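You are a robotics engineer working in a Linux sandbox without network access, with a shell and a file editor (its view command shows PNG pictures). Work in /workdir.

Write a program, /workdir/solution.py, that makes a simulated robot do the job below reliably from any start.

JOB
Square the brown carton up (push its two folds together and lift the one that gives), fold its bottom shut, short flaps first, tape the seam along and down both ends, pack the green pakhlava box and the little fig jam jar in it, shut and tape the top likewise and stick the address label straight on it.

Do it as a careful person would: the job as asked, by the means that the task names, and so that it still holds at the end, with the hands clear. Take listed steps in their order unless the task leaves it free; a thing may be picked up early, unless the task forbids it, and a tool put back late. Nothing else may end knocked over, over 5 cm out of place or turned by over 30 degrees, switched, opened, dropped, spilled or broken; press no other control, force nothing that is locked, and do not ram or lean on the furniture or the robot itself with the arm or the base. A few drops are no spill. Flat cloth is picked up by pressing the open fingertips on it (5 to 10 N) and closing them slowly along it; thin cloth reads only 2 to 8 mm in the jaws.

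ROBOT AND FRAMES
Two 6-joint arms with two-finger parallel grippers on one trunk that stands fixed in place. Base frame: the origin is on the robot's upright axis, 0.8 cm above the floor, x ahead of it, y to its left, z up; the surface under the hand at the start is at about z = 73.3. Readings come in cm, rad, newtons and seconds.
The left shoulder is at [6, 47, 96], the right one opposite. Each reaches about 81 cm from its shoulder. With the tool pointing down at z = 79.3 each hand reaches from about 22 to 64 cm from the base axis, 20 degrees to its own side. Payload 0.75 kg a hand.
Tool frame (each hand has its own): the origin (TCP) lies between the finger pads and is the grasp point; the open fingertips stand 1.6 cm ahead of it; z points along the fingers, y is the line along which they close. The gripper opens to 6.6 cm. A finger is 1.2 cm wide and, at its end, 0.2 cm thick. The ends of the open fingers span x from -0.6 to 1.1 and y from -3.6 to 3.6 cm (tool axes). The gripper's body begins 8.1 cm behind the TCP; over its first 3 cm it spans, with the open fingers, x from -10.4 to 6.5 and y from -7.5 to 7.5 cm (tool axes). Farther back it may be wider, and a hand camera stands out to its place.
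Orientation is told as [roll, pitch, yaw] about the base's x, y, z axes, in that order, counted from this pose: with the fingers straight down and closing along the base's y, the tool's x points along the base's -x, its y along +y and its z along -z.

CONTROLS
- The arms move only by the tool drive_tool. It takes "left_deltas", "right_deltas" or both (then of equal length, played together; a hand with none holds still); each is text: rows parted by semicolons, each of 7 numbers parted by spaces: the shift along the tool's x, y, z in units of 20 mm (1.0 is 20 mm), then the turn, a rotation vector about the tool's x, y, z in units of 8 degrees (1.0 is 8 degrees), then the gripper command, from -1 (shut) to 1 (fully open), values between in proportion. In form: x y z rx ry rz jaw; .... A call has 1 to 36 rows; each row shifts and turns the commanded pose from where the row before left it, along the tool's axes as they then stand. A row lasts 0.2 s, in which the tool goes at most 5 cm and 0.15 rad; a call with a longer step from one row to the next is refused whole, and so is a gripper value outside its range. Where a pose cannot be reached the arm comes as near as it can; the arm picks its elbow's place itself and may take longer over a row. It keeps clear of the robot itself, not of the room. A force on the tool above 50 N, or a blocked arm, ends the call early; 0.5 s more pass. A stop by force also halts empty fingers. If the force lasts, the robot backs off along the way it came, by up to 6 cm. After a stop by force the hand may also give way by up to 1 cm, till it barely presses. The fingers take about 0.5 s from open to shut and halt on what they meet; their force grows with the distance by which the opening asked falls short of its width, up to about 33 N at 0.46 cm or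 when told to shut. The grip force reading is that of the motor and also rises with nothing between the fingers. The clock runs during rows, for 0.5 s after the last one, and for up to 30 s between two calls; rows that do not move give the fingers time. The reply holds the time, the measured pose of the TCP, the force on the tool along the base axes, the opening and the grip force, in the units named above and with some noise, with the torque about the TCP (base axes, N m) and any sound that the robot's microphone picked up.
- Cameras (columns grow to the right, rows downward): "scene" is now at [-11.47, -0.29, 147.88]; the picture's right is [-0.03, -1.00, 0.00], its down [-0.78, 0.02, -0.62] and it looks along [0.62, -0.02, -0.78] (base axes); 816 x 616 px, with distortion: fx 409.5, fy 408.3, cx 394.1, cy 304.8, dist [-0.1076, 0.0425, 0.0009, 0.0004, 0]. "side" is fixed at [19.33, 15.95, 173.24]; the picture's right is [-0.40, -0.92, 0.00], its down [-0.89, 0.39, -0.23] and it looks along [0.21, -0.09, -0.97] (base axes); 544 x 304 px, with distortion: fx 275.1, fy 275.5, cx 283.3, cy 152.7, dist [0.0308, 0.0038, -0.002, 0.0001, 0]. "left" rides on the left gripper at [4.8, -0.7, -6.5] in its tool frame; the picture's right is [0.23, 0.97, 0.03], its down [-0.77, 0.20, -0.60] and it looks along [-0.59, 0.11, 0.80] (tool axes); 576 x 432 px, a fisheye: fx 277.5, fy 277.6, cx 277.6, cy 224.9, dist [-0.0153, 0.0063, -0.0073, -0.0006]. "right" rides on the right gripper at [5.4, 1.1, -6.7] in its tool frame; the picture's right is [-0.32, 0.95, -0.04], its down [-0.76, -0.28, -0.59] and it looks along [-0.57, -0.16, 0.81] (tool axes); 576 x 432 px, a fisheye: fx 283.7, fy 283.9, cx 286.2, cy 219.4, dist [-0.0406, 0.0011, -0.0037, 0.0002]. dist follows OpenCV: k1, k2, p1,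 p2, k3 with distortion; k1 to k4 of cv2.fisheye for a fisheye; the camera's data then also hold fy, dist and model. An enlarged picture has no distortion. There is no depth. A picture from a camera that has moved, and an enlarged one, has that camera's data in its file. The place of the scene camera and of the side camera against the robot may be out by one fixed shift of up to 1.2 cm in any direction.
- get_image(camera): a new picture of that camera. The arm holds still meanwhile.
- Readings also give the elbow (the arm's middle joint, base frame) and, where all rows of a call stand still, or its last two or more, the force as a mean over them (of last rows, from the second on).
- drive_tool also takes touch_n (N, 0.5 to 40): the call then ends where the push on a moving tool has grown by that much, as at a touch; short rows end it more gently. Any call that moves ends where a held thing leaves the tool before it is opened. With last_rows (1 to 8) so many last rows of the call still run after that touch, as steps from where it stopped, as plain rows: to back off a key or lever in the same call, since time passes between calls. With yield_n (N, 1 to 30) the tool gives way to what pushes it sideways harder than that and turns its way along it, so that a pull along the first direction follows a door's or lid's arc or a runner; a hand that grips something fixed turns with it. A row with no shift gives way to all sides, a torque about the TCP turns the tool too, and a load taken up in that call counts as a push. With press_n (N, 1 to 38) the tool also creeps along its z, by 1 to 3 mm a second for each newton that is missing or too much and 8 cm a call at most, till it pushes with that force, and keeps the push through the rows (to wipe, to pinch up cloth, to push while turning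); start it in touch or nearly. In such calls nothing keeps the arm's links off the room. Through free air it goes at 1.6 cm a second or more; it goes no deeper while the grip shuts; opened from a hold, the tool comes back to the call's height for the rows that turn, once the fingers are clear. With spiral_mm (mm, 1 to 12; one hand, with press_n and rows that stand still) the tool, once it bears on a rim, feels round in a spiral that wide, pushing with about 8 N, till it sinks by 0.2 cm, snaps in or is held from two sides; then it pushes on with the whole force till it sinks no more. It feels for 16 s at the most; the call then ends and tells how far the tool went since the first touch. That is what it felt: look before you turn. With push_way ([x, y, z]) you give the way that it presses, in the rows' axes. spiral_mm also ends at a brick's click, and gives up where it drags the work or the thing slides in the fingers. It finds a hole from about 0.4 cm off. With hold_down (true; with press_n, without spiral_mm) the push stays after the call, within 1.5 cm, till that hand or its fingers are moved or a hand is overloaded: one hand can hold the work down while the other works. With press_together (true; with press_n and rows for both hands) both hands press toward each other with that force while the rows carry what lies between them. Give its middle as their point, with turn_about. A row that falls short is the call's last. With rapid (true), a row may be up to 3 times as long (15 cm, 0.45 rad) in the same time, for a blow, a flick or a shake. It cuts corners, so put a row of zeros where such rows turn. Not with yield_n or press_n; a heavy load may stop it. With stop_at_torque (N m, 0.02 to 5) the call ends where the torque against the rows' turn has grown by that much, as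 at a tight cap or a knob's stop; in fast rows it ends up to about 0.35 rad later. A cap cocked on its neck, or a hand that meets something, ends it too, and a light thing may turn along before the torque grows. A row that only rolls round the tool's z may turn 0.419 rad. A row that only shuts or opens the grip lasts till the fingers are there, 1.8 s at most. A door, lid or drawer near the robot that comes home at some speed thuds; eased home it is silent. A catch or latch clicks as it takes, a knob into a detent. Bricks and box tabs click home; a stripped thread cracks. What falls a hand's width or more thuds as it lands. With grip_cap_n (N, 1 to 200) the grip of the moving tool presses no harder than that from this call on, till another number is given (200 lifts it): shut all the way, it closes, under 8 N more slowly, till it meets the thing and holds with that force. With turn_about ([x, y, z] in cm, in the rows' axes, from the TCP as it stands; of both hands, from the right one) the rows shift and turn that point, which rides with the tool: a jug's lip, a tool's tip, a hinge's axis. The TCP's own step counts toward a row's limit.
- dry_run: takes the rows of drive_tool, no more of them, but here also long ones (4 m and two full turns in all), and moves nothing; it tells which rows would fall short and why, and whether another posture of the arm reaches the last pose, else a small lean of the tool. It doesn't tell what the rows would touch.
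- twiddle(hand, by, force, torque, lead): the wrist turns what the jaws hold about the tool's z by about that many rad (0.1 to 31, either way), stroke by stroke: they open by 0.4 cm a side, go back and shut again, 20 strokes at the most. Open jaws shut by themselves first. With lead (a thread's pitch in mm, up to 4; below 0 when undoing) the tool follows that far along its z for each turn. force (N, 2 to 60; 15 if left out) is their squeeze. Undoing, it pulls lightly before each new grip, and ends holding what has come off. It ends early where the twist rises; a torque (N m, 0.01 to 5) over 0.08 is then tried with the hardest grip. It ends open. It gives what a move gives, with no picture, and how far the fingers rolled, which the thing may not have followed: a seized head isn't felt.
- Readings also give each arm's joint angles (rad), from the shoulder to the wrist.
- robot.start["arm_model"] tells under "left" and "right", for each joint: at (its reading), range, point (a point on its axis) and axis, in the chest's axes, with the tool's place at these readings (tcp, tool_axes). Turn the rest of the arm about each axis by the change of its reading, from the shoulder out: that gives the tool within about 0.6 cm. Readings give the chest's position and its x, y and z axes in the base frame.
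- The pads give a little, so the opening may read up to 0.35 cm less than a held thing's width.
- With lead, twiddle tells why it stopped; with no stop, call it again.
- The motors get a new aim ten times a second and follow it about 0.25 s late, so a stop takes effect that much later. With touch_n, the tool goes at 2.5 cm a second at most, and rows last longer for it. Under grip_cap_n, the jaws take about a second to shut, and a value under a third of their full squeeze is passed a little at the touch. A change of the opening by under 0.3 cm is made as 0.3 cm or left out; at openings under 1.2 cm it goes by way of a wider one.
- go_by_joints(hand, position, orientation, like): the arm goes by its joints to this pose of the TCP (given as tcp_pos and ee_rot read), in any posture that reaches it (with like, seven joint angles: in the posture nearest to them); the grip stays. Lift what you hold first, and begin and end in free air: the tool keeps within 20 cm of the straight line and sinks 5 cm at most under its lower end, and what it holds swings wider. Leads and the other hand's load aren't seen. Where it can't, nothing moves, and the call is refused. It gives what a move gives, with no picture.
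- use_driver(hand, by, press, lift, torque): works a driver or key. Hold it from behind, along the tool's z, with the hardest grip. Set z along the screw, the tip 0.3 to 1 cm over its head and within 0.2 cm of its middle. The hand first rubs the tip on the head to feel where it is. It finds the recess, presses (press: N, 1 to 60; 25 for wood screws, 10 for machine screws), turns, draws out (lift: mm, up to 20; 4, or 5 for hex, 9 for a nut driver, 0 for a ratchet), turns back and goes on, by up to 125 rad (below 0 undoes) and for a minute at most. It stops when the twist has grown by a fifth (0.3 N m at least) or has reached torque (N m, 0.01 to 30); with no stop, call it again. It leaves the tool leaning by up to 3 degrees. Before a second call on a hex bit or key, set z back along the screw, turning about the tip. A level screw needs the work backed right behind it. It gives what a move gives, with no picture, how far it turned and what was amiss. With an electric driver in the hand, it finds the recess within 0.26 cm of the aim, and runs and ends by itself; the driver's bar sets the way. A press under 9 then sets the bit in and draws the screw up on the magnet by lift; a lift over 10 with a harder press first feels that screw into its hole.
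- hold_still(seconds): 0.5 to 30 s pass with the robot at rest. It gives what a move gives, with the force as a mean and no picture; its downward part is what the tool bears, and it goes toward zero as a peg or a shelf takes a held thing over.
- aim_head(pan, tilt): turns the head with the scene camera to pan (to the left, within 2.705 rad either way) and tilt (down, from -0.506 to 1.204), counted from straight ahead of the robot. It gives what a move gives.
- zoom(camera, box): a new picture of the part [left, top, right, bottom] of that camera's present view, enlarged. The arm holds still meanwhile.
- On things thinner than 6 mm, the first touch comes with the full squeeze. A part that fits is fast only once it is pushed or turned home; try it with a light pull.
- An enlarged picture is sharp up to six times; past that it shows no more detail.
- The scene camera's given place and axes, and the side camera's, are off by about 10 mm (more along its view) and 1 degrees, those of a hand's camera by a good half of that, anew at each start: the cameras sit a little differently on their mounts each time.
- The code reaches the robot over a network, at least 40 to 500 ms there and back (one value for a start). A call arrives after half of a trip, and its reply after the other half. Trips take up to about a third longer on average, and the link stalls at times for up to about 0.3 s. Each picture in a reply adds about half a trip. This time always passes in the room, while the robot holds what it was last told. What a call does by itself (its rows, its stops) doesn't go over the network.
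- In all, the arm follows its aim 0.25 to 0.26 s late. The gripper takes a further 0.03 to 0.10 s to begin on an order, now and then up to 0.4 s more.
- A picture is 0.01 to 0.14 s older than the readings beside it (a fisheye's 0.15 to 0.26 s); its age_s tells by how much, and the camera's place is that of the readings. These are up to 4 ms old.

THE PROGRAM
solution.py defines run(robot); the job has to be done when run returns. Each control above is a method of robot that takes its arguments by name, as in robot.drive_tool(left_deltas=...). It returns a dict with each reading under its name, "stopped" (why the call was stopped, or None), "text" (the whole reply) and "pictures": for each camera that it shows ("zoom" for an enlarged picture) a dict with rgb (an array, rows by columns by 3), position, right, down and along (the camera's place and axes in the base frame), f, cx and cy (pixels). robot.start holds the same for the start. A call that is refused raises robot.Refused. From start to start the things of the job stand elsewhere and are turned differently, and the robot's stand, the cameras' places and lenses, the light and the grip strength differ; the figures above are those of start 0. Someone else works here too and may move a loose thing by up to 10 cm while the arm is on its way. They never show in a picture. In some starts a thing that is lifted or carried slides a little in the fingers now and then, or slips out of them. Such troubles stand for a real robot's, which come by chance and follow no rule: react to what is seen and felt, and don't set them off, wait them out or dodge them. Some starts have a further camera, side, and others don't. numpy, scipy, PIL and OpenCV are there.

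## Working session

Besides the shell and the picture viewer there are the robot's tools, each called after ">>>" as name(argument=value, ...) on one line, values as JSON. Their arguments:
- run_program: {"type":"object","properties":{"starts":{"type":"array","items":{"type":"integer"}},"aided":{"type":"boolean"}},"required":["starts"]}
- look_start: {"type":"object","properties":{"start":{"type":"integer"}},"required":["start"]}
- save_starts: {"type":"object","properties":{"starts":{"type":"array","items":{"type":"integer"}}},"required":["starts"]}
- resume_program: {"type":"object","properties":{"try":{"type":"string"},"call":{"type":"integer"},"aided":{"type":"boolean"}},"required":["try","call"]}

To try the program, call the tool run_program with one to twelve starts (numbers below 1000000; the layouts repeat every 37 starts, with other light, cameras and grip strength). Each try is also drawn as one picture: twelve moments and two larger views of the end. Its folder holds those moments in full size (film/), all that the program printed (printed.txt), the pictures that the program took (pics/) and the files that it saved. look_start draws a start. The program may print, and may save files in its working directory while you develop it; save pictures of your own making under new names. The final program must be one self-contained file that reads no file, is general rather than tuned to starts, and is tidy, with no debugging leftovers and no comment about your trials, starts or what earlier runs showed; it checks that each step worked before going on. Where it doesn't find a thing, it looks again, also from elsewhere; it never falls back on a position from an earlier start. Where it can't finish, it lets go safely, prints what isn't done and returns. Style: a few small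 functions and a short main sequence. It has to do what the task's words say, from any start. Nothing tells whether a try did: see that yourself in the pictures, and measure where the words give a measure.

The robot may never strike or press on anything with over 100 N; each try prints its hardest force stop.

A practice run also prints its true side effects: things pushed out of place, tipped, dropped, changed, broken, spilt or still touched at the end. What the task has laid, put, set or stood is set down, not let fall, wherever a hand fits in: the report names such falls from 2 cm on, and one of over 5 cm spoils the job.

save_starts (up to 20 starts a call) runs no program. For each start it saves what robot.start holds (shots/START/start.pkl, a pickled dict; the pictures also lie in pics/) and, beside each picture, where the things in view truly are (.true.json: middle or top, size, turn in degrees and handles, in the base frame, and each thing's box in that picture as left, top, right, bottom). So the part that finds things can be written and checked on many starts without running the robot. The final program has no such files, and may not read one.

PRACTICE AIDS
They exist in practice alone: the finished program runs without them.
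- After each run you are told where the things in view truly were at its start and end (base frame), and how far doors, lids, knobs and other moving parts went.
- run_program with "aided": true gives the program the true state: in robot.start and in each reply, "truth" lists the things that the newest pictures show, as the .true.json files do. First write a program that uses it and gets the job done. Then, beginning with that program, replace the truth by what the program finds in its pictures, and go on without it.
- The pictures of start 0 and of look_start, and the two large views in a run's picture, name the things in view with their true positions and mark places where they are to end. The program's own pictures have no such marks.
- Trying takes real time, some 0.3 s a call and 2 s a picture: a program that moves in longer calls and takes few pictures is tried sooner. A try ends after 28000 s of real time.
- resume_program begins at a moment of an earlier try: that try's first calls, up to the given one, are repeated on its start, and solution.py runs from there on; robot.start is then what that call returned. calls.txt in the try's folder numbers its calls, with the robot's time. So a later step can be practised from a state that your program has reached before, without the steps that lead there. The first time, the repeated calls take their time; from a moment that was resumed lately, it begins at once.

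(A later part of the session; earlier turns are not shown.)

```bash
cd /workdir && sed -n 371,720p src/e_steps.py
```

```text
    def let_go(angle):
        arms.move(LEFT, rim @ pinching_long_flap(k, angle, [0, 0, 0, 7]), [0, 2, 2, 2])

    arms, index = job.arms, 2 if k > 0 else 3
    rest = job.upper_flaps[index]
    if job.failures and k > 0:
        fold_short_flaps(job)
    ways, rim = close_in(job, CARTON, to_flap), job.rim
    if k > 0:
        arms.glide({RIGHT: ways[RIGHT]}, speed=7)
    arms.move(LEFT, ways[LEFT].poses[:2])
    arms.grip(LEFT, 0)
    arms.move(LEFT, rim @ pinching_long_flap(k, np.linspace(rest, 35, 6)), speed=4)
    jammed = norm(difference(arms[LEFT].pose, arms[LEFT].at)[3:]) > 4
    if jammed:
        let_go(rest)
    if k > 0:
        arms.move(RIGHT, ways[RIGHT].poses[1::-1])
    if jammed:
        raise Trouble("a long flap jammed on the short ones")
    arms.move(LEFT, rim @ pinching_long_flap(k, [45, 55, 65, 75]), speed=4)
    arms.wait(4)
    arms.move(LEFT, rim @ pinching_long_flap(k, 60))
    let_go(45)
    job.angle, job.upper_flaps[SHORT_FLAPS] = 90, 88
    confirm_flaps(job, index, 40)


def shut_long_flaps(job):
    """Presses both long flaps flat at once."""
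    arms = job.arms
    close_in(job, CARTON, lambda _: pair(job.rim, lambda k: above(at_long_flap(k, np.array([15, 90])), 3), 0))
    rim = job.rim
    arms.glide(pair(rim, lambda k: at_long_flap(k, 20)))
    arms.insist(pair(rim, lambda k: at_long_flap(k, np.array([45, 60, 75, 88, 88]))))
    arms.wait(6)
    gap = max(place(arm.at - rim)[Z] for arm in arms.values())
    arms.glide(pair(rim, lambda k: [at_long_flap(k, 55), inward(k, -5.5 - 2.5 * k, 3 * k, 8, 50)]), speed=7)
    job.upper_flaps[LONG_FLAPS] = 52
    arms.move(RIGHT, rim @ inward(-1, END + 3, 0, 12, 50), speed=17)
    if gap > 2.5:
        raise Trouble("the long flaps did not go flat")


def right_gun(job):
    """Tips the tape gun back onto its plate if a mishap has left it on its edge."""
    arms, gun, edge = job.arms, job.things[GUN], find_gun_on_edge(job)
    if edge is not None:
        poses = edge @ spin(X, [0, 0, -24, -48]) @ aim(-7.5, -2.9, 0.8, 0, 75, 180) @ shift(z=[-9, 0, 0, 0])
        job.things[GUN] = gun._replace(frame=edge @ GUN_ON_EDGE)
        job.travel({RIGHT: Way(poses, WIDE_OPEN)})
        arms.move(RIGHT, poses[:2], speed=7)
        arms.grip(RIGHT, 0)
        arms.move(RIGHT, poses[2:], speed=4)
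        arms.grip(RIGHT, 5.5)
        job.things[GUN] = gun._replace(frame=edge @ shift(y=4.4))
        rise(job, 0, RIGHT, back=10)


def take_gun(job):
    arms = job.arms
    if not arms[RIGHT].load.name:
        if job.failures:
            right_gun(job)
        ways = close_in(job, GUN, lambda gun: {RIGHT: Way(gun @ GUN_GRIP @ shift(z=[-9, 0]), 5.5)})
        job.gun_home = job.gun_home or job.things[GUN]
        arms.glide(ways, speed=7)
        if not 1.5 < arms.grip(RIGHT, 0) < 3:
            raise Trouble("the fingers missed the tape gun's handle")
        arms[RIGHT].load = Load(GUN, job.things.pop(GUN), GUN_GRIP, 0.55, GUN_BALLS, ROLLER)
        job.travel({RIGHT: Way(moved(arms[RIGHT].pose, [0, 0, 19, 0, -55, 0]))})  # held flat, it would droop in the fingers


def set_down(job, hand, frame):
    """Puts what the hand holds back on the table."""
    arms, load = job.arms, job.arms[hand].load
    poses = above(shift(z=0.2) @ frame @ (GUN_GRIP if load.name == GUN else load.grip), 10)
    job.travel({hand: Way(poses)})
    arms.move(hand, poses)
    arms[hand].load, job.things[load.name] = NO_LOAD, load.thing._replace(frame=frame)
    arms.grip(hand, min(arms[hand].opening + 2.8, WIDE_OPEN))
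    rise(job, 0, hand, back=10)


def lay_gun(job, frame):
    take_gun(job)
    set_down(job, RIGHT, frame)
    offset = difference(find(job, GUN), frame)
    if norm(offset[:3]) > 3 or norm(offset[3:]) > 18:
        raise Trouble("the tape gun did not come to lie in its place")


def make_room(job):
    """Lays the tape gun aside if it is in the right hand's way."""
    def spare(aside):
        return clearance(balls, [part._replace(frame=shift(y=-aside) @ gun @ part.frame) for part in GUN_PARTS]).min()

    gun = job.things.get(GUN, job.gun_home).frame
    poses = [*job.carton @ at_fold(-1, [FOLD + 1.5, FOLD - 2], 0), *tumbling(RIGHT, job.work_spot[None])[0]]
    balls = balls_at(np.array(poses), hand_balls(AJAR))
    if spare(0) < 1:
        lay_gun(job, shift(y=-next((aside for aside in range(2, 15) if spare(aside) > 1.8), 15)) @ gun)


def lay_tape(job):
    """Up the right end wall, along the seam and down the left end wall, where the blade cuts it."""
    def roll(stations, speed=4):
        push = np.array(stations)[:, 3:] @ seam[:3, [X, Z]].T
        arms.glide({RIGHT: Way(seam @ gun_at(stations) @ arm.load.grip, push=push),
                    LEFT: Way([arms[LEFT].pose] * len(push), push=18 * DOWN - push * (0.5, 0.5, 0))}, speed)
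        snaps.append("snap" in arms.report)
        return place(inv(seam) @ arm.at @ arm.nose)[[X, Z]] - stations[-1][:2]  # how far off the carton keeps the roller

    def to_seam(_):
        return {RIGHT: Way(job.rim @ gun_at(TAPE_START + TAPE_ON + TAPE_ALONG) @ arm.load.grip),
                LEFT: Way(job.rim @ above(ON_SEAM, 7), WIDE_OPEN)}

    arms, arm, snaps = job.arms, job.arms[RIGHT], []
    close_in(job, CARTON, to_seam)
    for slide, droop in ((0, 50), (2.5, 20)):
        find_gun_in_hand(job, slide, droop)
        job.travel(to_seam(job.carton))
    arms.move(LEFT, job.rim @ above(ON_SEAM, 6), push=np.outer([0, 18], DOWN), speed=6)
    seam = job.rim @ shift(y=(0, 0, 0.8, -0.8, 0)[job.failures])
    seam = seam @ shift(0.7 * roll(TAPE_START, 3)[0])
    roll(TAPE_UP, 3)
    seam = seam @ shift(z=roll(TAPE_ON)[1])
    arms.move(LEFT, job.rim @ [shift(-3, 0, 5) @ ON_SEAM, shift(-2, 1.5, 5.5) @ BESIDE_SEAM, BESIDE_SEAM], 5, np.outer([0, 0, 18], DOWN))
    job.upper_flaps[:] = 90
    roll(TAPE_ALONG)
    roll(TAPE_DOWN, 1.5)
    in_one_piece = not any(snaps[2:])
    for station in TAPE_CUT:
        roll([station])
        if snaps[-1]:
            break
    roll(TAPE_OFF, 6)
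    arms.move(LEFT, job.rim @ shift([-2, -5], [1.5, 3], 5.5) @ BESIDE_SEAM)
    return in_one_piece


def tape_seam(job):
    if not job.arms[RIGHT].load.name:
        fetch_back(job)
    take_gun(job)
    in_one_piece = lay_tape(job)
    attempt(job, lay_gun, (job.gun_home if job.stance == TOP_UP else job.arms[RIGHT].load.thing).frame)
    check_tape(job)
    if not in_one_piece:
        raise Trouble("the tape tore on the way")


def spread_long_flaps(job):
    """Bends the long top flaps outward to make way for the hand."""
    arms = job.arms
    arms.glide(close_in(job, CARTON, lambda _: pair(job.rim, lambda k: above(inside_long_flap(k, 20), 6), 0)))
    arms.insist(pair(job.rim, lambda k: inside_long_flap(k, np.array([-10, -20, -30, -38]))))
    arms.wait(4)
    arms.glide(pair(job.rim, lambda k: above(inside_long_flap(k, 0), 6)[::-1]))
    job.upper_flaps[LONG_FLAPS] = -17
    if not is_spread(job):
        raise Trouble("the long flaps did not stay spread")


def slide_to(job, goal):
    """Pushes the carton along its length with the open fingers of one hand, which also turn it as wanted."""
    distance = place(inv(find(job, CARTON)) @ goal)[X]
    if abs(distance) > 1.5:
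        hand, other = HANDS if distance > 0 else HANDS[::-1]
        k = SIDES[hand]
        poses = inward(k, -k * (END + np.array([3.4, 1.9, 0.4, 3.4])), 0, [14, 7, 7, 14], 46)
        job.park(other)
        close_in(job, CARTON, lambda carton: {hand: Way(carton @ poses, WIDE_OPEN)})
        end = goal @ shift(y=place(inv(goal) @ job.carton)[Y])
        job.arms.move(hand, np.array([job.carton, job.carton, end, end]) @ poses, speed=6)
        job.carton = end
        if abs(place(inv(find(job, CARTON)) @ end)[X]) > 3:
            raise Trouble("the carton did not slide to its place")


def take_item(job, name):
    """One finger goes down beside the thing and feels up to it; then the hand rights itself and the other passes it."""
    def to_item(frame):
        width, grip = job.things[name].size[Y], item_grip(name, job.things[name].size)
        turn, side = grid((0, 180) if name == BOX else np.arange(0, 360, 15), (-1, 1))
        finger = shift(y=side * WIDE_OPEN / 2)[:, None]
        gaps, tilts = np.array([1.2, 1.2, 0, 0, (WIDE_OPEN - width) / 2]), np.array([22, 22, 22, 0, 0])
        pivots = shift(0, side[:, None] * (width / 2 + gaps), place(grip)[Z] + np.array([3.7, 0, 0, 0, 0]))
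        poses = frame @ spin(Z, turn)[:, None] @ pivots @ spin(X, -side[:, None] * tilts) @ shift(z=-place(grip)[Z]) @ inv(finger) @ grip
        others = [PLATFORM, *BODY, *job.blocks(CARTON, *set(job.things) - {name})]
        twist = abs(postures(LEFT, poses[:, -1])[0][0][:, [3, 5]]).sum(1)
        best = roomiest(*(room(LEFT, poses[:, i], shift(), others, WIDE_OPEN) for i in range(5)), 4 - twist / 40)
        return {LEFT: Way(poses[best], WIDE_OPEN)}

    arms = job.arms
    arms.glide(close_in(job, name, to_item), speed=5)
    size = job.things[name].size
    if abs(arms.grip(LEFT, 0, 6 if name == BOX else 20) - size[Y]) > 0.9:
        raise Trouble(f"the fingers missed the {name}")
    balls = np.array([(x * (size[X] - size[Y]) / 2, 0, size[Z] / 2, 3.3) for x in (-1, 0, 1)])
    arms[LEFT].load = Load(name, job.things.pop(name), item_grip(name, size), 0.15, balls)
    rise(job, 9, LEFT)


def put_in(job, name):
    arms, thing = job.arms, job.arms[LEFT].load.thing
    lead = np.array([1, 1, 0.8, 0, 0]) * (2 if name == BOX else -1.5)
    poses = shift(lead, 0, [21, 14, 8, 4.5, 0]) @ SEATS[name] @ spin(Y, [-16, -11, -5, 0, 0]) @ item_grip(name, thing.size)
    ways = close_in(job, CARTON, lambda carton: {LEFT: Way(carton @ poses)})
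    arms.glide(ways, speed=6)
    arms[LEFT].load, job.things[name] = NO_LOAD, thing
    arms.grip(LEFT, WIDE_OPEN)
    arms.move(LEFT, ways[LEFT].poses[::-1])


def pack(job, name):
    if not job.arms[LEFT].load.name and not (job.failures and is_packed(job, name)):
        take_item(job, name)
    if job.arms[LEFT].load.name:
        put_in(job, name)
    if not is_packed(job, name):
        raise Trouble(f"the {name} does not show in the carton")
    del job.things[name]


def take_label(job):
    """Pinches the label where it overhangs its feeder and draws it off."""
    def to_label(label):
        grips = LABEL_PINCH @ aim(0, 0, 0, np.arange(-30, -9, 5), 22, -90)
        best = roomiest(room(LEFT, label @ grips, shift(z=[0, -4]), [PLATFORM, *BODY, *job.blocks(CARTON)], 3),
                        room(LEFT, label @ drawn[1] @ grips, shift(), BODY),
                        room(LEFT, job.rim @ LABEL_LAYING[1] @ grips, shift(), job.blocks(CARTON)),
                        room(LEFT, job.rim @ LABEL_SEAT @ grips, shift()))
        back = shift(*-4 * grips[best, :2, Z])
        return {LEFT: Way(label @ shift(y=0.3 * job.failures) @ above([back, shift()], 5) @ grips[best], 3)}

    arms, drawn = job.arms, shift(0, [-2.5, -5, -2], [0.8, 5, 15])
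    ways = close_in(job, LABEL, to_label)
    label = job.things[LABEL]
    grip = inv(label.frame) @ ways[LEFT].poses[-1]
    arms.glide(ways, speed=6)
    arms.grip(LEFT, 0)
    arms.move(LEFT, label.frame @ drawn @ grip, speed=5)
    if not feeder_is_bare(job):
        raise Trouble("the fingers missed the label")
    arms[LEFT].load = Load(LABEL, label, grip, 0, np.array([(0, 0, -1, 4), (0, 2, -3, 4)]))


def lay_label(job):
    """The label's end hangs down, so it is laid on backward, trailing. The right hand tacks it before the left one lets go."""
    arms, laying = job.arms, LABEL_LAYING @ job.arms[LEFT].load.grip
    close_in(job, CARTON, lambda _: {LEFT: Way(job.rim @ laying), RIGHT: Way(job.rim @ on_label(16, 0, 8), 3)})
    arms.move(LEFT, job.rim @ laying, speed=3)
    arms.move(RIGHT, job.rim @ on_label(2.5, 0.5, [4.5, 0]), push=np.outer([0, 6], DOWN))
    arms.move(LEFT, job.rim @ shift(z=0.5) @ laying[-1] @ shift(z=[0, 0, 0, 0, -7]), 1.3, speed=3)
    arms[LEFT].load = NO_LOAD


def press_label(job):
    """Dabs the label down all over, as wiping would drag the carton along."""
    xs, ys, heights = grid((3.2, 0, -3.2), (1.6, -1.6), (2, 0, 0, 2))
    rise(job, 5, back=3)
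    job.park(LEFT)
    job.arms.glide(close_in(job, CARTON, lambda _: {RIGHT: Way(job.rim @ on_label(xs, ys, heights), 3, np.outer(heights == 0, 5 * DOWN))}), 5)
    check_label(job, LABEL_SEAT)


# ------------------------------------------------------------------ the job


def back_off(job):
    """After a mishap: takes note of what has slipped out, and frees the hands from the work."""
    for hand, arm in job.arms.items():
        if arm.load.mass and arm.opening < 1:
            job.things[arm.load.name], arm.load = arm.load.thing, NO_LOAD
        if not arm.load.name and arm.opening > arm.jaw + 0.15:
            with suppress(Trouble):
                job.arms.grip(hand, min(arm.opening + 2, WIDE_OPEN))
    for hand in HANDS:
        with suppress(Trouble):
            rise(job, 5, hand, back=5)


def attempt(job, step, *arguments):
    """Does the step, and again where it goes wrong."""
    troubles = []
    for job.failures in range(5):
        try:
            return step(job, *arguments)
        except (Trouble, job.robot.Refused) as trouble:
            troubles.append(trouble)
            back_off(job)
    raise Trouble(troubles[0])


def give_up(job):
    """Puts back what the hands hold and takes them clear."""
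    for hand, arm in job.arms.items():
        with suppress(Trouble, job.robot.Refused):
            if arm.load.name:
                set_down(job, hand, arm.load.thing.frame)
            job.park(hand)


def shutting(end):
    return [(f"fold the {end}'s short flaps", fold_short_flaps),
            (f"crease the {end}'s far flap", crease_long_flap, 1),
            (f"crease the {end}'s near flap", crease_long_flap, -1),
            (f"press the {end} shut", shut_long_flaps),
            (f"tape the {end}", tape_seam)]


STEPS = [("match the camera to the arms", get_ready),
         ("find the things", survey),
         ("make room for the right hand", make_room),
         ("square the carton up", square_up),
         ("stand it bottom up", turn_to, BOTTOM_UP),
         *shutting("bottom"),
         ("lay it on its side", turn_to, TOP_NEAR),
         ("stand it upright", turn_to, TOP_UP),
         ("slide it toward the goods", lambda job: slide_to(job, job.pack_spot)),
         ("open it wide", spread_long_flaps),
         (f"pack the {BOX}", pack, BOX),
         (f"pack the {JAR}", pack, JAR),
         ("slide it back", lambda job: slide_to(job, job.work_spot)),
         *shutting("top"),
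         ("take the label", take_label),
         ("lay it on the carton", lay_label),
         ("press it down", press_label)]


def run(robot):
    job = Job(robot)
    for done, (_, *step) in enumerate(STEPS):
        try:
            attempt(job, *step)
        except Trouble as trouble:
            give_up(job)
            print(f"Stopped: {trouble}. Not done: {'; '.join(name for name, *_ in STEPS[done:])}.")
            return
    print("The carton is packed, taped at both ends and labelled.")
```

```bash
cd /workdir && cat src/z_dev.py build.py ed.py sm.sh lg.sh fk.sh; cat dev/ds.py
```

```text
# ======================= DEV HOOK =======================
import pickle, traceback, time
np.set_printoptions(precision=1, suppress=True, linewidth=200)
_LOG = open('log.txt', 'w'); _REC = open('rec.pkl', 'wb'); _N = [CALL0, 0.0, '']
NAMES = 'ready survey room square t1 bshort bfar bnear blong btape t2 t3 slide spread box jar back tshort tfar tnear tlong ttape label lay press'.split()
def log(*a): print(*a, file=_LOG, flush=True)
def F(v, n=1): return ','.join('%.*f' % (n, x) for x in v)
def FF(T): return F(place(T)) + '/%.0f' % yaw_of(T)
class Spy:
    def __init__(s, r): s.r = r; s.start = r.start; s.Refused = r.Refused; s.truth = {}
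    def __getattr__(s, name):
        def f(**k):
            r = getattr(s.r, name)(**k); _N[0] += 1; _N[1] = r.get('clock', _N[1]); s.last = r
            if r.get('pictures') and name == 'zoom': s.truth = {t['name']: t for t in r.get('truth', [])}; s.pic = r['pictures']['zoom']; s.cam = k['camera']
            return r
        return f
_call = Arms.call
def call(self, control, **k):
    try: _call(self, control, **k)
    finally:
        r = self.robot.last
        who = [f for f in traceback.extract_stack() if f.name not in ('call', 'spy', 'play', 'glide', 'move', 'run', '<lambda>', 'wait', 'attempt', 'sweep')][-1]
        hs = [h for h in HANDS if h + '_deltas' in k or k.get('hand') == h]
        extra = [l for l in r['text'].split('\n') if not l.startswith(('clock', 'left_', 'right_', 'left joints', 'right joints', 'chest', 'head', 'stops so'))]
        log('  .', _N[0], '%s:%d' % (who.name, who.lineno), *['%s e=%s r%.0f F=%s w%.1f' % (h[0], F(place(self[h].at - self[h].pose)), norm(difference(self[h].at, self[h].pose)[3:]), F(r.get(h + '_ft_force', []), 0), self[h].opening) for h in hs], *([] if FAKE else extra))
        a = self[RIGHT]
        if who.name == 'roll': log('    roller', F(place(inv(JOB.rim) @ a.at @ a.nose)), 'q', F(a.measured, 0))
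        if who.name == 'open_to': log('    chord', '%.2f' % norm(place(a.at @ shift(y=-a.opening / 2) - self[LEFT].at @ shift(-0.5))))
        if _N[2] in OPT.get('trace', '').split(','):
            look_at(JOB, CARTON); record(JOB, 'trace')
            if CARTON in JOB.robot.truth: log('     ', _N[0], FF(inv(JOB.carton) @ true_carton(JOB)), true_text(JOB))
Arms.call = call
def true_carton(job):
    T = job.robot.truth; c = T.get(CARTON)
    if not c: return None
    st = job.stance; yaw = wrap(c['yaw'] + 70, 180) - 70
    th = [t['now'] for n, t in T.items() if n.endswith(('left wall', 'right wall'))] + [180 - t['now'] for n, t in T.items() if n.endswith('back wall')] + [88]
    return spot(*c['centre'][:2], job.table, yaw) @ shift(7.5 * cos(th[0]), {2: 7.7, 4: -7.7}.get(st, 0))
def true_text(job):
    T = job.robot.truth; c = T.get(CARTON)
    if not c: return ''
    dz = c['centre'][2] - job.table - [.2, .2, 12.7, 15.6, 5.3][job.stance]; dt = c.get('tilt', 0) - [0, 0, 90, 180, 90][job.stance]
    return ('dz%.1f tilt %s ' % (dz, dt) if abs(dz) > .55 or abs(dt) > 1 else '') + ' '.join(sorted(''.join(w[0] for w in n.split()[2:4])[::-1] + '=%d' % t['now'] for n, t in T.items() if abs(t.get('now', 0)) > 2.5 and 'back wall' not in n))
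def record(job, kind, **extra):
    if FAKE: return
    cv2.imwrite('v%03d.jpg' % _N[0], np.ascontiguousarray(job.robot.pic['rgb'][..., ::-1]), [cv2.IMWRITE_JPEG_QUALITY, 96, cv2.IMWRITE_JPEG_SAMPLING_FACTOR, cv2.IMWRITE_JPEG_SAMPLING_FACTOR_444])
    pickle.dump(dict(n=_N[0], kind=kind, cam=job.robot.cam, step=_N[2], pic={k: v for k, v in job.robot.pic.items() if k != 'rgb'}, truth=job.robot.truth, state=snapshot(job), **extra), _REC); _REC.flush()
def plain(v):
    if isinstance(v, Block): return ('B', v.frame, v.size)
    if isinstance(v, Load): return ('L', [plain(x) for x in v])
    if isinstance(v, dict): return {k: plain(x) for k, x in v.items() if k != 'rgb'}
    if isinstance(v, list): return [plain(x) for x in v]
    return v
def rich(v):
    if isinstance(v, tuple) and len(v) == 2 and isinstance(v[0], str): return Load(*rich(v[1]))
    if isinstance(v, tuple) and len(v) == 3 and isinstance(v[0], str): return Block(*v[1:])
    if isinstance(v, dict): return {k: rich(x) for k, x in v.items()}
    if isinstance(v, list): return [rich(x) for x in v]
    return v
def snapshot(job): return plain(dict(job={k: v for k, v in vars(job).items() if k not in ('robot', 'arms')}, arms={h: vars(a) for h, a in job.arms.items()}))
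def wrapped(name, after):
    inner = globals()[name]
    def f(*a):
        out = inner(*a)
        try: after(out, *a)
        except Exception as e: log('hook error', name, repr(e))
        return out
    globals()[name] = f
def _located(out, job, picture, model):
    q, f, v = out; record(job, model.name, frame=picture.frame, grey=picture.grey, result=out); t = job.robot.truth.get(model.name)
    T = None if not t else true_carton(job) if model.name == CARTON else spot(*t['centre'], t['yaw'])
    log(' ', _N[0], 'SEE', model.name.split()[-1], job.robot.cam[0], 'q%.2f' % q, FF(f), 'd', FF(inv(model.frame) @ f), 'v', F(v[:1] if model.name == CARTON else v * 100, 0), *(['err', F(place(f - T)[:2]) + '/%.1f' % wrap(yaw_of(f) - yaw_of(T), 180), true_text(job) if model.name == CARTON else ''] if t else []))
wrapped('locate', _located)
def _gun(out, job, *_):
    a = job.arms[RIGHT]; record(job, 'held ' + GUN); t = job.robot.truth.get(GUN); log('  gun: grip', F(place(a.load.grip)), 'dip %.0f' % atan(-a.load.grip[2, 2], a.load.grip[0, 2]), 'true', t and F(carried(inv(a.at @ inv(a.load.grip)), [t['centre']])[0] - (0, 0, 2.9)))
wrapped('find_gun_in_hand', _gun)
def _tape(out, picture, xs, zs):
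    c = [np.log(np.median(colours_at(picture, xs, y + np.linspace(-0.8, 0.8, 9), zs), 0) + 4) for y in (-4.8, 0, 4.8)]; d = c[1] - (c[0] + c[2]) / 2
    if np.size(xs) == 1 and zs[1] > -2: record(JOB, 'tape', frame=JOB.rim @ picture.frame)
    log('  TAPE %.0f' % np.mean(xs), '%.2f' % (d @ (2, -1, 0)), F(d * 100, 0), out)
wrapped('shows_tape', _tape)
def _packed(out, job, name): record(job, 'packed ' + name); log('  PACKED', out)
wrapped('is_packed', _packed)
wrapped('feeder_is_bare', lambda out, job: (record(job, 'bare'), log('  BARE', _N[0], out)))
wrapped('calibrate', lambda out, job: log('CAL cam', F(difference(job.mount, np.eye(4)), 2), *[F(a.zeros, 2) for a in job.arms.values()]))
wrapped('choose_spots', lambda out, job: log('  work', FF(job.work_spot), 'pack', FF(job.pack_spot), 'edge', FF(job.edge), 'table %.2f' % job.table, *[F(job.things[n].size) for n in (BOX, JAR)]))
wrapped('roomiest', lambda i, *rooms: log('  rooms', traceback.extract_stack()[-3].name, i, F(np.array(rooms)[:, i])))
wrapped('best_fit', lambda out, signs, shape, spans: spans == [4, 4, 30] and log('  LABEL', F(out), '%.2f' % np.average(signs, weights=shape(*out))))
_back = back_off
def back_off(job):
    import sys
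    log('RETRY', sys.exc_info()[1]); _back(job)
if FAKE:
    def find(job, name, leeway=0):
        look_at(job, name)
        if name == CARTON:
            if job.angle < 9: job.carton = true_carton(job)
            return job.carton
        if _N[2] == 'survey':
            t = job.robot.truth[name]; job.things[name] = Block(spot(*t['centre'][:2], job.table + 7.5 * (name == LABEL), t['yaw']), np.array(t['size']) * ((.83, .83, 1) if name == JAR else 1))
        return job.things[name].frame
    def find_table(job): look(job, (45, 0, 74), 9); job.table = job.robot.truth[CARTON]['foot_top_z'][0]; job.edge = spot(np.clip(place(true_carton(job))[0] - 13, 21, 31.5), -5, job.table, 0)
    def see_fingertips(picture, arm, reach): return [(t, project(picture, place(arm.at @ shift(*t)))) for t in np.array([(0, 3, 0), (0, -3, 0)])]
    _feel = feel_table
    def feel_table(job):
        t = job.table
        with suppress(Trouble): _feel(job)
        job.table = t
        rise(job, 10, LEFT)
    def find_gun_in_hand(job, *_): job.arms[RIGHT].load = job.arms[RIGHT].load._replace(grip=aim(-2.9, -1.75, 1, 0, 41, 180))
    def confirm_flaps(job, which, angle): job.upper_flaps[which] = angle
    def is_packed(job, name): job.park(); return True
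    def is_spread(job): job.park(); return True
    find_stance = check_label = shows_tape = feeder_is_bare = lambda *a: True
def run(robot):
    global JOB
    spy = Spy(robot)
    if RESUME: spy.start = spy.hold_still(seconds=0.5)
    JOB = job = Job(spy); first = 0
    if RESUME:
        s = rich(pickle.loads(RESUME)); vars(job).update(s['job']); first = NAMES.index(FROM)
        job.lens['rgb'] = np.zeros((616, 816, 3), np.uint8)
        for h in HANDS: vars(job.arms[h]).update(s['arms'][h]); job.arms[h].read(spy.start)
    try:
        for name, (_, *step) in list(zip(NAMES, STEPS, strict=True))[first:]:
            _N[2] = name; log('STEP', name, _N[0], 't=%.0f' % _N[1]); pickle.dump((_N[0], snapshot(job)), open('at_%s.pkl' % name, 'wb'))
            if name == UNTIL: break
            attempt(job, *step)
        log('DONE', _N[0], 't=%.0f' % _N[1])
    except Exception as e:
        log('FAILED', _N[2], repr(e), [(f.name, f.lineno) for f in traceback.extract_tb(e.__traceback__)[1:]])
        if isinstance(e, Trouble): give_up(job)
    if not FAKE and job.carton is not None:
        look_at(job, CARTON); record(job, 'end')
"""build.py [final] | [fake] [until=STEP] [from=RUN:STEP]"""
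import sys,glob,pickle
a=dict((x.split('=')+[''])[:2] for x in sys.argv[1:])
src=''.join(open(f).read() for f in sorted(glob.glob('/workdir/src/[a-y]_*.py')))
if 'final' not in a:
    res,frm,n=None,None,0
    if 'from' in a:
        run,frm=a['from'].split(':'); d=glob.glob(f'/workdir/runs/{run}*')[0]; n,s=pickle.load(open(f'{d}/at_{frm}.pkl','rb')); res=pickle.dumps(s); print('resume',d.split('/')[-1],'call',n)
    src+=f"\nFAKE={'fake' in a}; UNTIL={a.get('until')!r}; FROM={frm!r}; CALL0={n}; OPT={a!r}\nRESUME={res!r}\n"+open('/workdir/src/z_dev.py').read()+(open('/workdir/'+a['x']).read() if 'x' in a else '')
open('/tmp/fake_solution.py' if 'fake' in a else '/workdir/solution.py','w').write(src)
"""helper: from ed import sub; sub(file, old, new)"""
import glob
def sub(old,new,f=None):
    fs=[x for x in (glob.glob('/workdir/src/*.py') if f is None else [f]) if old in open(x).read()]
    assert len(fs)==1 and open(fs[0]).read().count(old)==1,(fs,old[:70])
    s=open(fs[0]).read(); open(fs[0],'w').write(s.replace(old,new))
def fun(name,new):
    """replace a top-level function"""
    import re
    for f in sorted(glob.glob('/workdir/src/[a-y]_*.py')):
        s=open(f).read(); m=re.search(r'^def %s\(.*?(?=^\S|\Z)'%name,s,re.S|re.M)
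        if m: open(f,'w').write(s[:m.start()]+(new.strip('\n')+'\n\n\n' if new.strip() else '')+s[m.end():]); return
    raise KeyError(name)
#!/bin/bash
cd /workdir; python3 dev/sm.py "$@"
#!/bin/bash
# lg.sh RUN [fromstep] : short log of every start ; lg.sh RUN_startN from to : with the moves
cd /workdir
short() { sed -E 's/,7[345]\.[0-9]\//\//g; s/,-?0.0\//\//; s/(wl=[0-9]+) wr=[0-9]+/\1/; s/ bb=90 bf=90( bl=(89|90))?( br=(89|90))?//' | cut -c1-${W:-200}; }
if [ -n "$3" ]; then sed -n "/STEP $2 /,/STEP $3 /p" runs/$1*/log.txt | grep -v '^  END\| d -\?0.0,-\?0.0,-\?0.0/-\?0 ' | short; else
for d in runs/$1*; do echo "== $d"; sed -n "/STEP ${2:-square} /,\$p" $d/log.txt | grep -v '^  \. \|rooms\| d -\?0.0,-\?0.0,-\?0.0/-\?0 \|^   th \|^floor\|^  END' | short | sed -E 's/ CARTON / /; s/^STEP ([a-z0-9]+) .*/@\1/' | tr '\n' ';' | sed 's/@/\n/g; s/;  */; /g'; echo; done; fi
#!/bin/bash
cd /workdir; python3 build.py fake; sed -i "s/\[Z\] < -1.5:/[Z] < -15:/" /tmp/fake_solution.py; export OMP_NUM_THREADS=1 OPENBLAS_NUM_THREADS=1
printf '%s\n' ${@:-$(seq 0 19)} | xargs -P2 -n1 python3 dev/fake2.py | sort -n | sed -E 's/,7[345]\.[0-9]\//\//g; s/cpu [0-9]+ //; s/ (survey.r.q4|(room|.tape).r.q5)=0//g; s/ table [^|]*//'
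"""dataset helpers"""
import glob,pickle,sys,os
exec(''.join(open(f).read() for f in sorted(glob.glob('/workdir/src/[a-y]_*.py'))))
np.set_printoptions(precision=2,suppress=True,linewidth=200)
def rich(v):
    if isinstance(v, tuple) and len(v) == 2 and isinstance(v[0], str): return Load(*rich(v[1]))
    if isinstance(v, tuple) and len(v) == 3 and isinstance(v[0], str): return Block(*v[1:])
    if isinstance(v, dict): return {k: rich(x) for k, x in v.items()}
    if isinstance(v, list): return [rich(x) for x in v]
    return v
def recs(d):
    d=glob.glob('/workdir/runs/'+d)[0] if not d.startswith('/') else d
    out=[]; f=open(d+'/rec.pkl','rb')
    while True:
        try: r=pickle.load(f)
        except EOFError: return out
        r['file']='%s/v%03d.jpg'%(d,r['n']); r['state']=rich(r['state']); out.append(r)
def pic(r): return Picture(cv2.imread(r['file'])[...,::-1].copy(),camera_frame(r['pic'])@r['state']['job']['mount'],r['pic']['f'],(r['pic']['cx'],r['pic']['cy']),r.get('grey',0))
def rectify(c,frame,w,h,res):
    i,j=np.meshgrid(np.arange(int(w*res)),np.arange(int(h*res)))
    uv=project(c,carried(frame,np.stack([i/res-w/2,h/2-j/res,0*i],-1))).astype(np.float32)
    return cv2.remap(np.ascontiguousarray(c.rgb),uv[...,0],uv[...,1],cv2.INTER_CUBIC)
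def show(ims,cols,w=None,f='/workdir/m.png'):
    ims=[np.dstack([i]*3) if i.ndim==2 else i for i in ims]
    if w: ims=[cv2.resize(i,(w,int(w*i.shape[0]/i.shape[1])),interpolation=cv2.INTER_AREA) for i in ims]
    H,W=max(i.shape[0] for i in ims),max(i.shape[1] for i in ims); out=np.zeros((H*-(-len(ims)//cols),W*cols,3),np.uint8)
    for k,i in enumerate(ims): out[k//cols*H:,k%cols*W:][:i.shape[0],:i.shape[1]]=i
    cv2.imwrite(f,out[...,::-1])
def F(v, n=1): return ','.join('%.*f' % (n, x) for x in v)
def FF(T): return F(place(T)) + '/%.0f' % yaw_of(T)
def armof(r,h):
    a=Arm.__new__(Arm); vars(a).update(r['state']['arms'][h]); return a
def jobof(r):
    j=Job.__new__(Job); vars(j).update(r['state']['job']); j.arms={h:armof(r,h) for h in HANDS}; return j
def true_state(r):
    """frame, angle, flaps of the carton in a record"""
    T=r['truth']; J=r['state']['job']; c=T[CARTON]; st=J['stance']; yaw=wrap(c['yaw']+70,180)-70
    th=([t['now'] for n,t in T.items() if n.endswith(('left wall','right wall'))]+[180-t['now'] for n,t in T.items() if n.endswith('back wall')]+[88])[0]
    fl=J['flaps'].copy()
    for e,en,order in((0,'bottom',('left','right','back','front')),(1,'top',('left','right','front','back'))):
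        for i,s in enumerate(order):
            t=T.get(f'brown carton {s} {en} flap')
            if t: fl[e,i]=t['now']
    return spot(*c['centre'][:2],r['table'],yaw)@shift(7.5*cos(th),{2:7.7,4:-7.7}.get(st,0)),th,fl
def allrecs(*pats):
    for p in pats:
        for d in sorted(glob.glob('/workdir/runs/'+p)):
            R=recs(d); z=[r['truth'][CARTON]['foot_top_z'][0] for r in R if r['kind']=='wide' and CARTON in r['truth']][0]
            for r in R: r['table']=z; r['run']=d.split('/')[-1].replace('start','')
            yield R
def cyl(r,z0,z1): return np.array([(r*cos(a),r*sin(a),z) for a in range(0,360,20) for z in(z0,z1)])
def draw(P,parts,im=None,col=(0,255,255),crop=0):
    im=np.uint8(np.clip(P.rgb,0,255)).copy() if im is None else im
    for p in parts: cv2.polylines(im,[cv2.convexHull(np.int32(project(P,p)*16))],True,col,1,cv2.LINE_AA,4)
    if crop:
        uv=project(P,np.vstack(parts)); c=(uv.min(0)+uv.max(0))/2; h=max((uv.max(0)-uv.min(0))*(1,4/3))*crop
        im=cv2.getRectSubPix(im,(int(h),int(h*.75)),tuple(map(float,c)))
    return im
def prep(R):
    w=[r for r in R if r['kind']=='wide'][1]; P=pic(w); t=rectify(P,spot(50,-5,74,-90),110,34,2).reshape(-1,3); grey=np.float32(np.median(t[t.min(1)>np.median(t.min(1))],0))
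    for r in R: r['grey']=grey
    P=fpic(w); t=tints(P); s=np.float32(np.where(t[...,2]>-.45,1,-1))
    x,yaw=best_fit(s,lambda x,yaw: silhouette(P,[np.vstack([carried(spot(26+x,-5,w['table'],yaw),[(0,-45,0),(0,45,0)]),[(50,-50,74),(50,40,74)]])]),[10,10])
    for r in R: r['edge']=spot(26+x,-5,w['table'],yaw)
def fpic(r): P=pic(r); return P._replace(rgb=blur(np.float32(P.rgb),1))
def vjob(r):
    j=jobof(r); j.edge=r['edge']; j.table=r['table']; return j
```

```bash
cd /workdir && W=170 ./lg.sh 110_start23 btape t2 | tail -40; ls dev | tr '\n' ' '; tail -5 runs/110_start23/calls.txt
```

```text
  . 217 rise:987 r e=-0.1,-0.1,-0.1 r0 F=-6,3,-5 w6.6
  218 SEE carton s q1.38 40.5,-13.8/-55 d -0.6,0.2/-2 v 90 err -0.7,0.1/-0.3 
  219 SEE gun s q0.30 43.8,-62.5/17 d -1.6,-4.3/-7 v 100,100 err -0.1,-0.8/-22.4 
  . 220 travel:395 l e=-0.3,-0.1,-0.2 r0 F=0,-0,4 w5.0 r e=-0.3,0.0,-0.1 r0 F=5,1,2 w6.6
  221 SEE gun s q0.36 42.9,-62.0/21 d -2.2,-3.4/-2 v 100,100 err -1.0,-0.3/-17.5 
  . 222 travel:395 r e=0.2,-0.1,-0.1 r0 F=-5,3,-2 w6.6
  223 SEE gun r q0.45 43.2,-60.5/33 d -1.3,-2.2/9 v 100,100 err -0.7,1.2/-6.0 
RETRY the red tape gun is not to be seen
  . 224 rise:987 l e=0.0,0.2,-0.1 r0 F=2,-0,-6 w5.0
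  . 225 rise:987 r e=0.0,-0.0,-0.1 r0 F=2,-1,-4 w6.6
  226 SEE carton s q1.35 40.4,-13.7/-55 d -0.1,0.0/0 v 90 err -0.6,-0.0/-0.2 wr=90
  227 SEE gun s q0.31 43.8,-62.4/17 d -1.6,-4.2/-6 v 100,100 err -0.1,-0.7/-21.5 
  . 228 travel:395 l e=-0.1,0.2,-0.2 r0 F=1,-0,5 w5.0 r e=-0.3,-0.0,0.1 r0 F=5,1,2 w6.6
  229 SEE gun s q0.36 42.9,-62.0/21 d -2.2,-3.4/-2 v 100,100 err -1.0,-0.3/-17.5 
  . 230 travel:395 r e=0.3,0.2,-0.0 r0 F=-6,3,-2 w6.6
  231 SEE gun r q0.48 43.0,-60.6/33 d -1.6,-2.2/9 v 100,100 err -0.9,1.1/-5.7 
RETRY the red tape gun is not to be seen
  . 232 rise:987 l e=-0.1,0.0,-0.1 r1 F=2,-0,-4 w5.0
  . 233 rise:987 r e=0.1,-0.0,-0.1 r0 F=2,-1,-5 w6.6
  234 SEE carton s q1.35 40.5,-13.8/-55 d 0.1,0.1/-0 v 90 err -0.5,-0.1/-0.2 br=90 wr=90
  235 SEE gun s q0.31 43.8,-62.4/17 d -1.6,-4.2/-7 v 100,100 err -0.1,-0.7/-21.8 
  . 236 travel:395 l e=0.0,-0.0,-0.1 r0 F=2,-0,3 w5.0 r e=0.0,-0.1,0.0 r1 F=6,2,3 w6.6
  237 SEE gun s q0.36 42.9,-62.0/21 d -2.2,-3.4/-2 v 100,100 err -1.0,-0.3/-17.5 
  . 238 travel:395 r e=-0.0,0.0,-0.0 r0 F=-6,4,-1 w6.6
  239 SEE gun r q0.48 43.1,-60.5/34 d -1.5,-2.2/10 v 100,100 err -0.8,1.2/-5.4 
RETRY the red tape gun is not to be seen
  . 240 rise:987 l e=0.1,-0.3,-0.1 r0 F=0,-1,-5 w5.0
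  . 241 rise:987 r e=-0.2,-0.1,-0.1 r0 F=1,-1,-4 w6.6
  242 SEE carton s q1.38 40.4,-13.7/-55 d -0.1,-0.1/0 v 90 err -0.6,-0.1/-0.2 wr=90
  243 SEE gun s q0.31 43.9,-62.5/17 d -1.6,-4.3/-7 v 100,100 err -0.0,-0.8/-22.4 
  . 244 travel:395 l e=-0.1,-0.2,0.1 r0 F=-0,-0,4 w5.0 r e=-0.3,-0.0,-0.2 r0 F=6,1,2 w6.6
  245 SEE gun s q0.36 42.9,-62.0/21 d -2.2,-3.4/-2 v 100,100 err -1.0,-0.3/-17.5 
  . 246 travel:395 r e=0.1,-0.1,-0.3 r0 F=-6,2,-2 w6.6
  247 SEE gun r q0.48 43.1,-60.6/34 d -1.5,-2.2/10 v 100,100 err -0.8,1.1/-5.5 
RETRY the red tape gun is not to be seen
  . 248 rise:987 l e=0.1,0.0,-0.0 r0 F=1,-0,-4 w5.0
  . 249 rise:987 r e=-0.1,-0.2,-0.1 r0 F=1,0,-4 w6.6
FAILED btape Trouble(Trouble(Trouble('stopped in row 1 (right hand): the held thing left the tool; the commanded pose is now the measured one'))) [('attempt', 1483)]
  . 250 travel:395 l e=-0.1,0.1,0.1 r0 F=1,-0,3 w5.0
  . 251 travel:395 r e=-0.0,0.3,-0.0 r0 F=6,0,3 w6.6
cal.py design.py ds.py e1.py e10.py e11.py e12.py e13.py e14.py e15.py e16.py e17.py e18.py e19.py e2.py e20.py e21.py e22.py e23.py e24.py e25.py e26.py e27.py e28.py e29.py e3.py e30.py e4.py e5.py e6.py e7.py e8.py e9.py fake.py fake2.py gun.py guns.json kin.py lib0.py lib1.py sm.py sq.py sysid.py top.py tp.py tp2.py up.py vrep.py vtest.py vw.py x1.py x106.py x2.py x3.py x4.py x5.py xw.py 248 581.4 s drive_tool
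249 583.0 s drive_tool
250 584.2 s drive_tool
251 586.2 s drive_tool
252 586.3 s zoom
```

```bash
cd /workdir && W=170 ./lg.sh 110_start21 square t1 | head -90
```

```text
STEP square 53 t=80
  . 56 travel:395 l e=-0.2,-0.2,-0.0 r0 F=-14,11,0 w0.0 r e=0.1,-0.0,0.0 r0 F=1,1,2 w3.5
  rooms best_drift 10 -6.2,3.2,4.5,-11.0
  . 58 open_carton:1094 l e=-0.3,0.2,-0.3 r1 F=2,-1,15 w0.0 r e=-0.1,-0.2,-0.2 r0 F=2,-0,3 w3.5
  . 59 open_carton:1096 r e=0.0,-0.2,-0.0 r0 F=-6,-1,4 w3.5
  . 60 open_to:1084 l e=-0.4,-0.1,-0.1 r1 F=-6,12,9 w0.0 r e=-0.2,0.2,-0.1 r1 F=-2,-5,-4 w3.6
    chord 36.79
  . 61 open_to:1084 l e=-0.3,-0.2,-0.1 r1 F=1,16,11 w0.0 r e=-0.3,0.4,0.1 r1 F=1,-13,-7 w3.7
    chord 36.68
  . 62 open_to:1084 l e=-0.3,-0.2,-0.1 r1 F=1,16,10 w0.0 r e=-0.3,0.4,0.1 r1 F=-3,-13,-7 w3.7
    chord 36.64
  . 63 open_to:1084 l e=-0.3,-0.2,-0.1 r1 F=7,8,8 w0.0 r e=-0.3,0.4,0.2 r1 F=-4,-13,-2 w3.6
    chord 35.84
  . 64 open_to:1084 l e=-0.3,-0.2,-0.2 r1 F=-6,9,4 w0.0 r e=-0.1,-0.2,0.1 r1 F=1,-3,-5 w3.5
    chord 32.41
RETRY the work is out of the left hand's reach
  . 65 rise:987 l e=0.7,0.5,-0.5 r1 F=11,-10,-5 w0.0
  . 66 rise:987 r e=0.1,-0.1,0.1 r0 F=1,1,-6 w3.5 heard: thud
  67 SEE carton s q1.00 47.0,-21.7/-103 d -1.4,1.5/3 v 8 err 1.1,-0.4/0.6 wl=14
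  68 SEE carton s q1.02 46.9,-21.6/-103 d -0.0,-0.1/0 v 8 err 1.0,-0.4/0.8 wl=14
  . 69 travel:395 l e=0.1,-0.1,0.1 r0 F=-14,12,1 w0.0 r e=-0.1,-0.0,0.2 r0 F=1,1,3 w3.5
  rooms best_drift 2 -0.9,4.4,6.5,-8.7
  . 71 open_carton:1094 l e=-0.2,0.1,-0.2 r1 F=3,0,14 w0.0 r e=-0.3,-0.2,-0.3 r1 F=-2,-1,7 w3.5
  . 72 open_carton:1096 r e=0.0,-0.3,0.1 r0 F=-6,-1,4 w3.5
  . 73 open_to:1084 l e=-0.2,-0.2,-0.2 r0 F=9,-2,8 w0.0 r e=-0.3,0.7,0.1 r1 F=-3,-3,-4 w3.5
    chord 36.27
  . 74 open_to:1084 l e=-0.2,-0.4,-0.1 r1 F=11,7,10 w0.0 r e=-0.2,0.8,0.2 r1 F=-5,-12,2 w3.7
    chord 36.04
  . 75 open_to:1084 l e=-0.2,-0.4,-0.1 r1 F=10,5,7 w0.0 r e=-0.2,1.0,0.5 r2 F=-1,-9,-4 w3.7
    chord 35.77
  . 76 open_to:1084 l e=-0.2,-0.5,-0.1 r1 F=5,10,8 w0.0 r e=-0.5,1.4,0.3 r2 F=-1,-6,-3 w3.7
    chord 34.61
  . 77 open_to:1084 l e=-0.5,-0.5,-0.2 r1 F=4,-1,2 w0.0 r e=-0.0,-0.2,0.0 r1 F=2,-3,-4 w3.5
    chord 31.99
  . 78 open_to:1084 l e=2.7,3.5,-2.0 r3 F=5,8,-5 w3.0 r e=0.4,-2.9,-1.8 r4 F=-8,-13,7 w4.0
    chord 30.81
  . 79 open_to:1084 l e=2.8,3.7,-2.0 r3 F=-7,15,-2 w3.0 r e=0.4,-3.0,-1.9 r4 F=-6,-12,8 w4.2
    chord 29.91
  . 80 bend_past_square:1121 l e=0.0,0.0,0.0 r0 F=0,2,4 w3.0 stopped in row 9 (left hand): the force on the tool passed its limit at 50 N (the readings are from after the
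RETRY stopped in row 9 (left hand): the force on the tool passed its limit at 50 N (the readings are from after the stop); the commanded pose is now the measured one
  . 81 grip:424 r e=0.1,0.0,0.1 r0 F=0,-1,-5 w5.7
  . 82 rise:987 l e=0.1,-0.5,1.3 r4 F=10,-6,-3 w3.0 heard: thud
  . 83 rise:987 r e=0.0,0.4,0.6 r1 F=2,0,-3 w5.7
  84 SEE carton s q1.45 48.4,-11.3/-102 d -0.3,-0.8/0 v 16 err 0.1,0.1/1.5 wl=19
  . 86 travel:395 l e=0.2,-0.8,1.3 r4 F=-13,10,0 w0.0 r e=0.3,0.5,0.6 r1 F=-0,-0,3 w3.5
  . 87 settle:417 l e=-0.5,0.2,-0.9 r1 F=-15,10,0 w0.0
  . 88 settle:419 l e=0.2,-0.1,0.1 r0 F=-15,10,-1 w0.0
  . 89 settle:417 r e=-0.1,0.1,-0.1 r0 F=1,-0,2 w3.5
  . 90 settle:419 r e=-0.1,0.0,-0.2 r0 F=-1,1,2 w3.5
  91 SEE carton s q1.42 48.4,-11.4/-103 d 0.1,0.0/-0 v 16 err 0.1,0.1/1.4 wl=19
  rooms best_drift 3 -3.3,6.1,6.2,-3.3
  . 92 open_carton:1105 l e=-0.2,0.2,-0.2 r1 F=6,-2,14 w0.0
  . 93 travel:395 r e=-0.0,0.2,0.0 r0 F=-8,-3,1 w3.5
  . 94 open_carton:1109 r e=0.0,-0.5,0.1 r0 F=-8,-6,3 w3.5
  . 95 open_to:1084 l e=0.1,-0.0,0.1 r0 F=-10,10,4 w0.0 r e=0.0,-0.0,-0.1 r0 F=-2,-3,-3 w3.5
    chord 32.16
  . 96 open_to:1084 l e=-0.1,-0.1,-0.4 r1 F=3,-2,1 w3.0 r e=-0.0,-0.2,-0.0 r0 F=-5,-3,21 w3.3
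    chord 24.66
  . 97 open_to:1084 l e=-0.3,-0.1,-0.5 r1 F=6,-2,-1 w3.0 r e=0.0,-0.1,-0.1 r0 F=-5,-4,20 w3.3
    chord 24.54
  . 98 bend_past_square:1121 l e=-0.2,0.0,-0.3 r1 F=0,2,18 w3.0
  . 99 bend_past_square:1123 r e=-0.1,-0.1,-0.4 r0 F=1,0,8 w4.9
  . 100 bend_past_square:1124 l e=0.1,0.1,-0.1 r0 F=11,-6,-1 w3.0 r e=-0.1,-0.1,-0.4 r1 F=-2,-2,16 w5.0
  . 101 bend_past_square:1125 r e=-0.1,-0.0,-0.4 r1 F=-9,-7,8 w4.9
  . 102 bend_past_square:1126
  . 103 bend_past_square:1127 r e=0.0,0.1,-0.2 r0 F=9,5,-4 w4.9
  . 104 rise:987 r e=-0.0,-0.1,-0.1 r0 F=8,2,-3 w4.9
  105 SEE carton s q1.04 49.0,-6.8/-102 d -0.4,-0.4/1 v 93 err 0.0,0.1/0.2 wl=92
STEP t1 105 t=244
```

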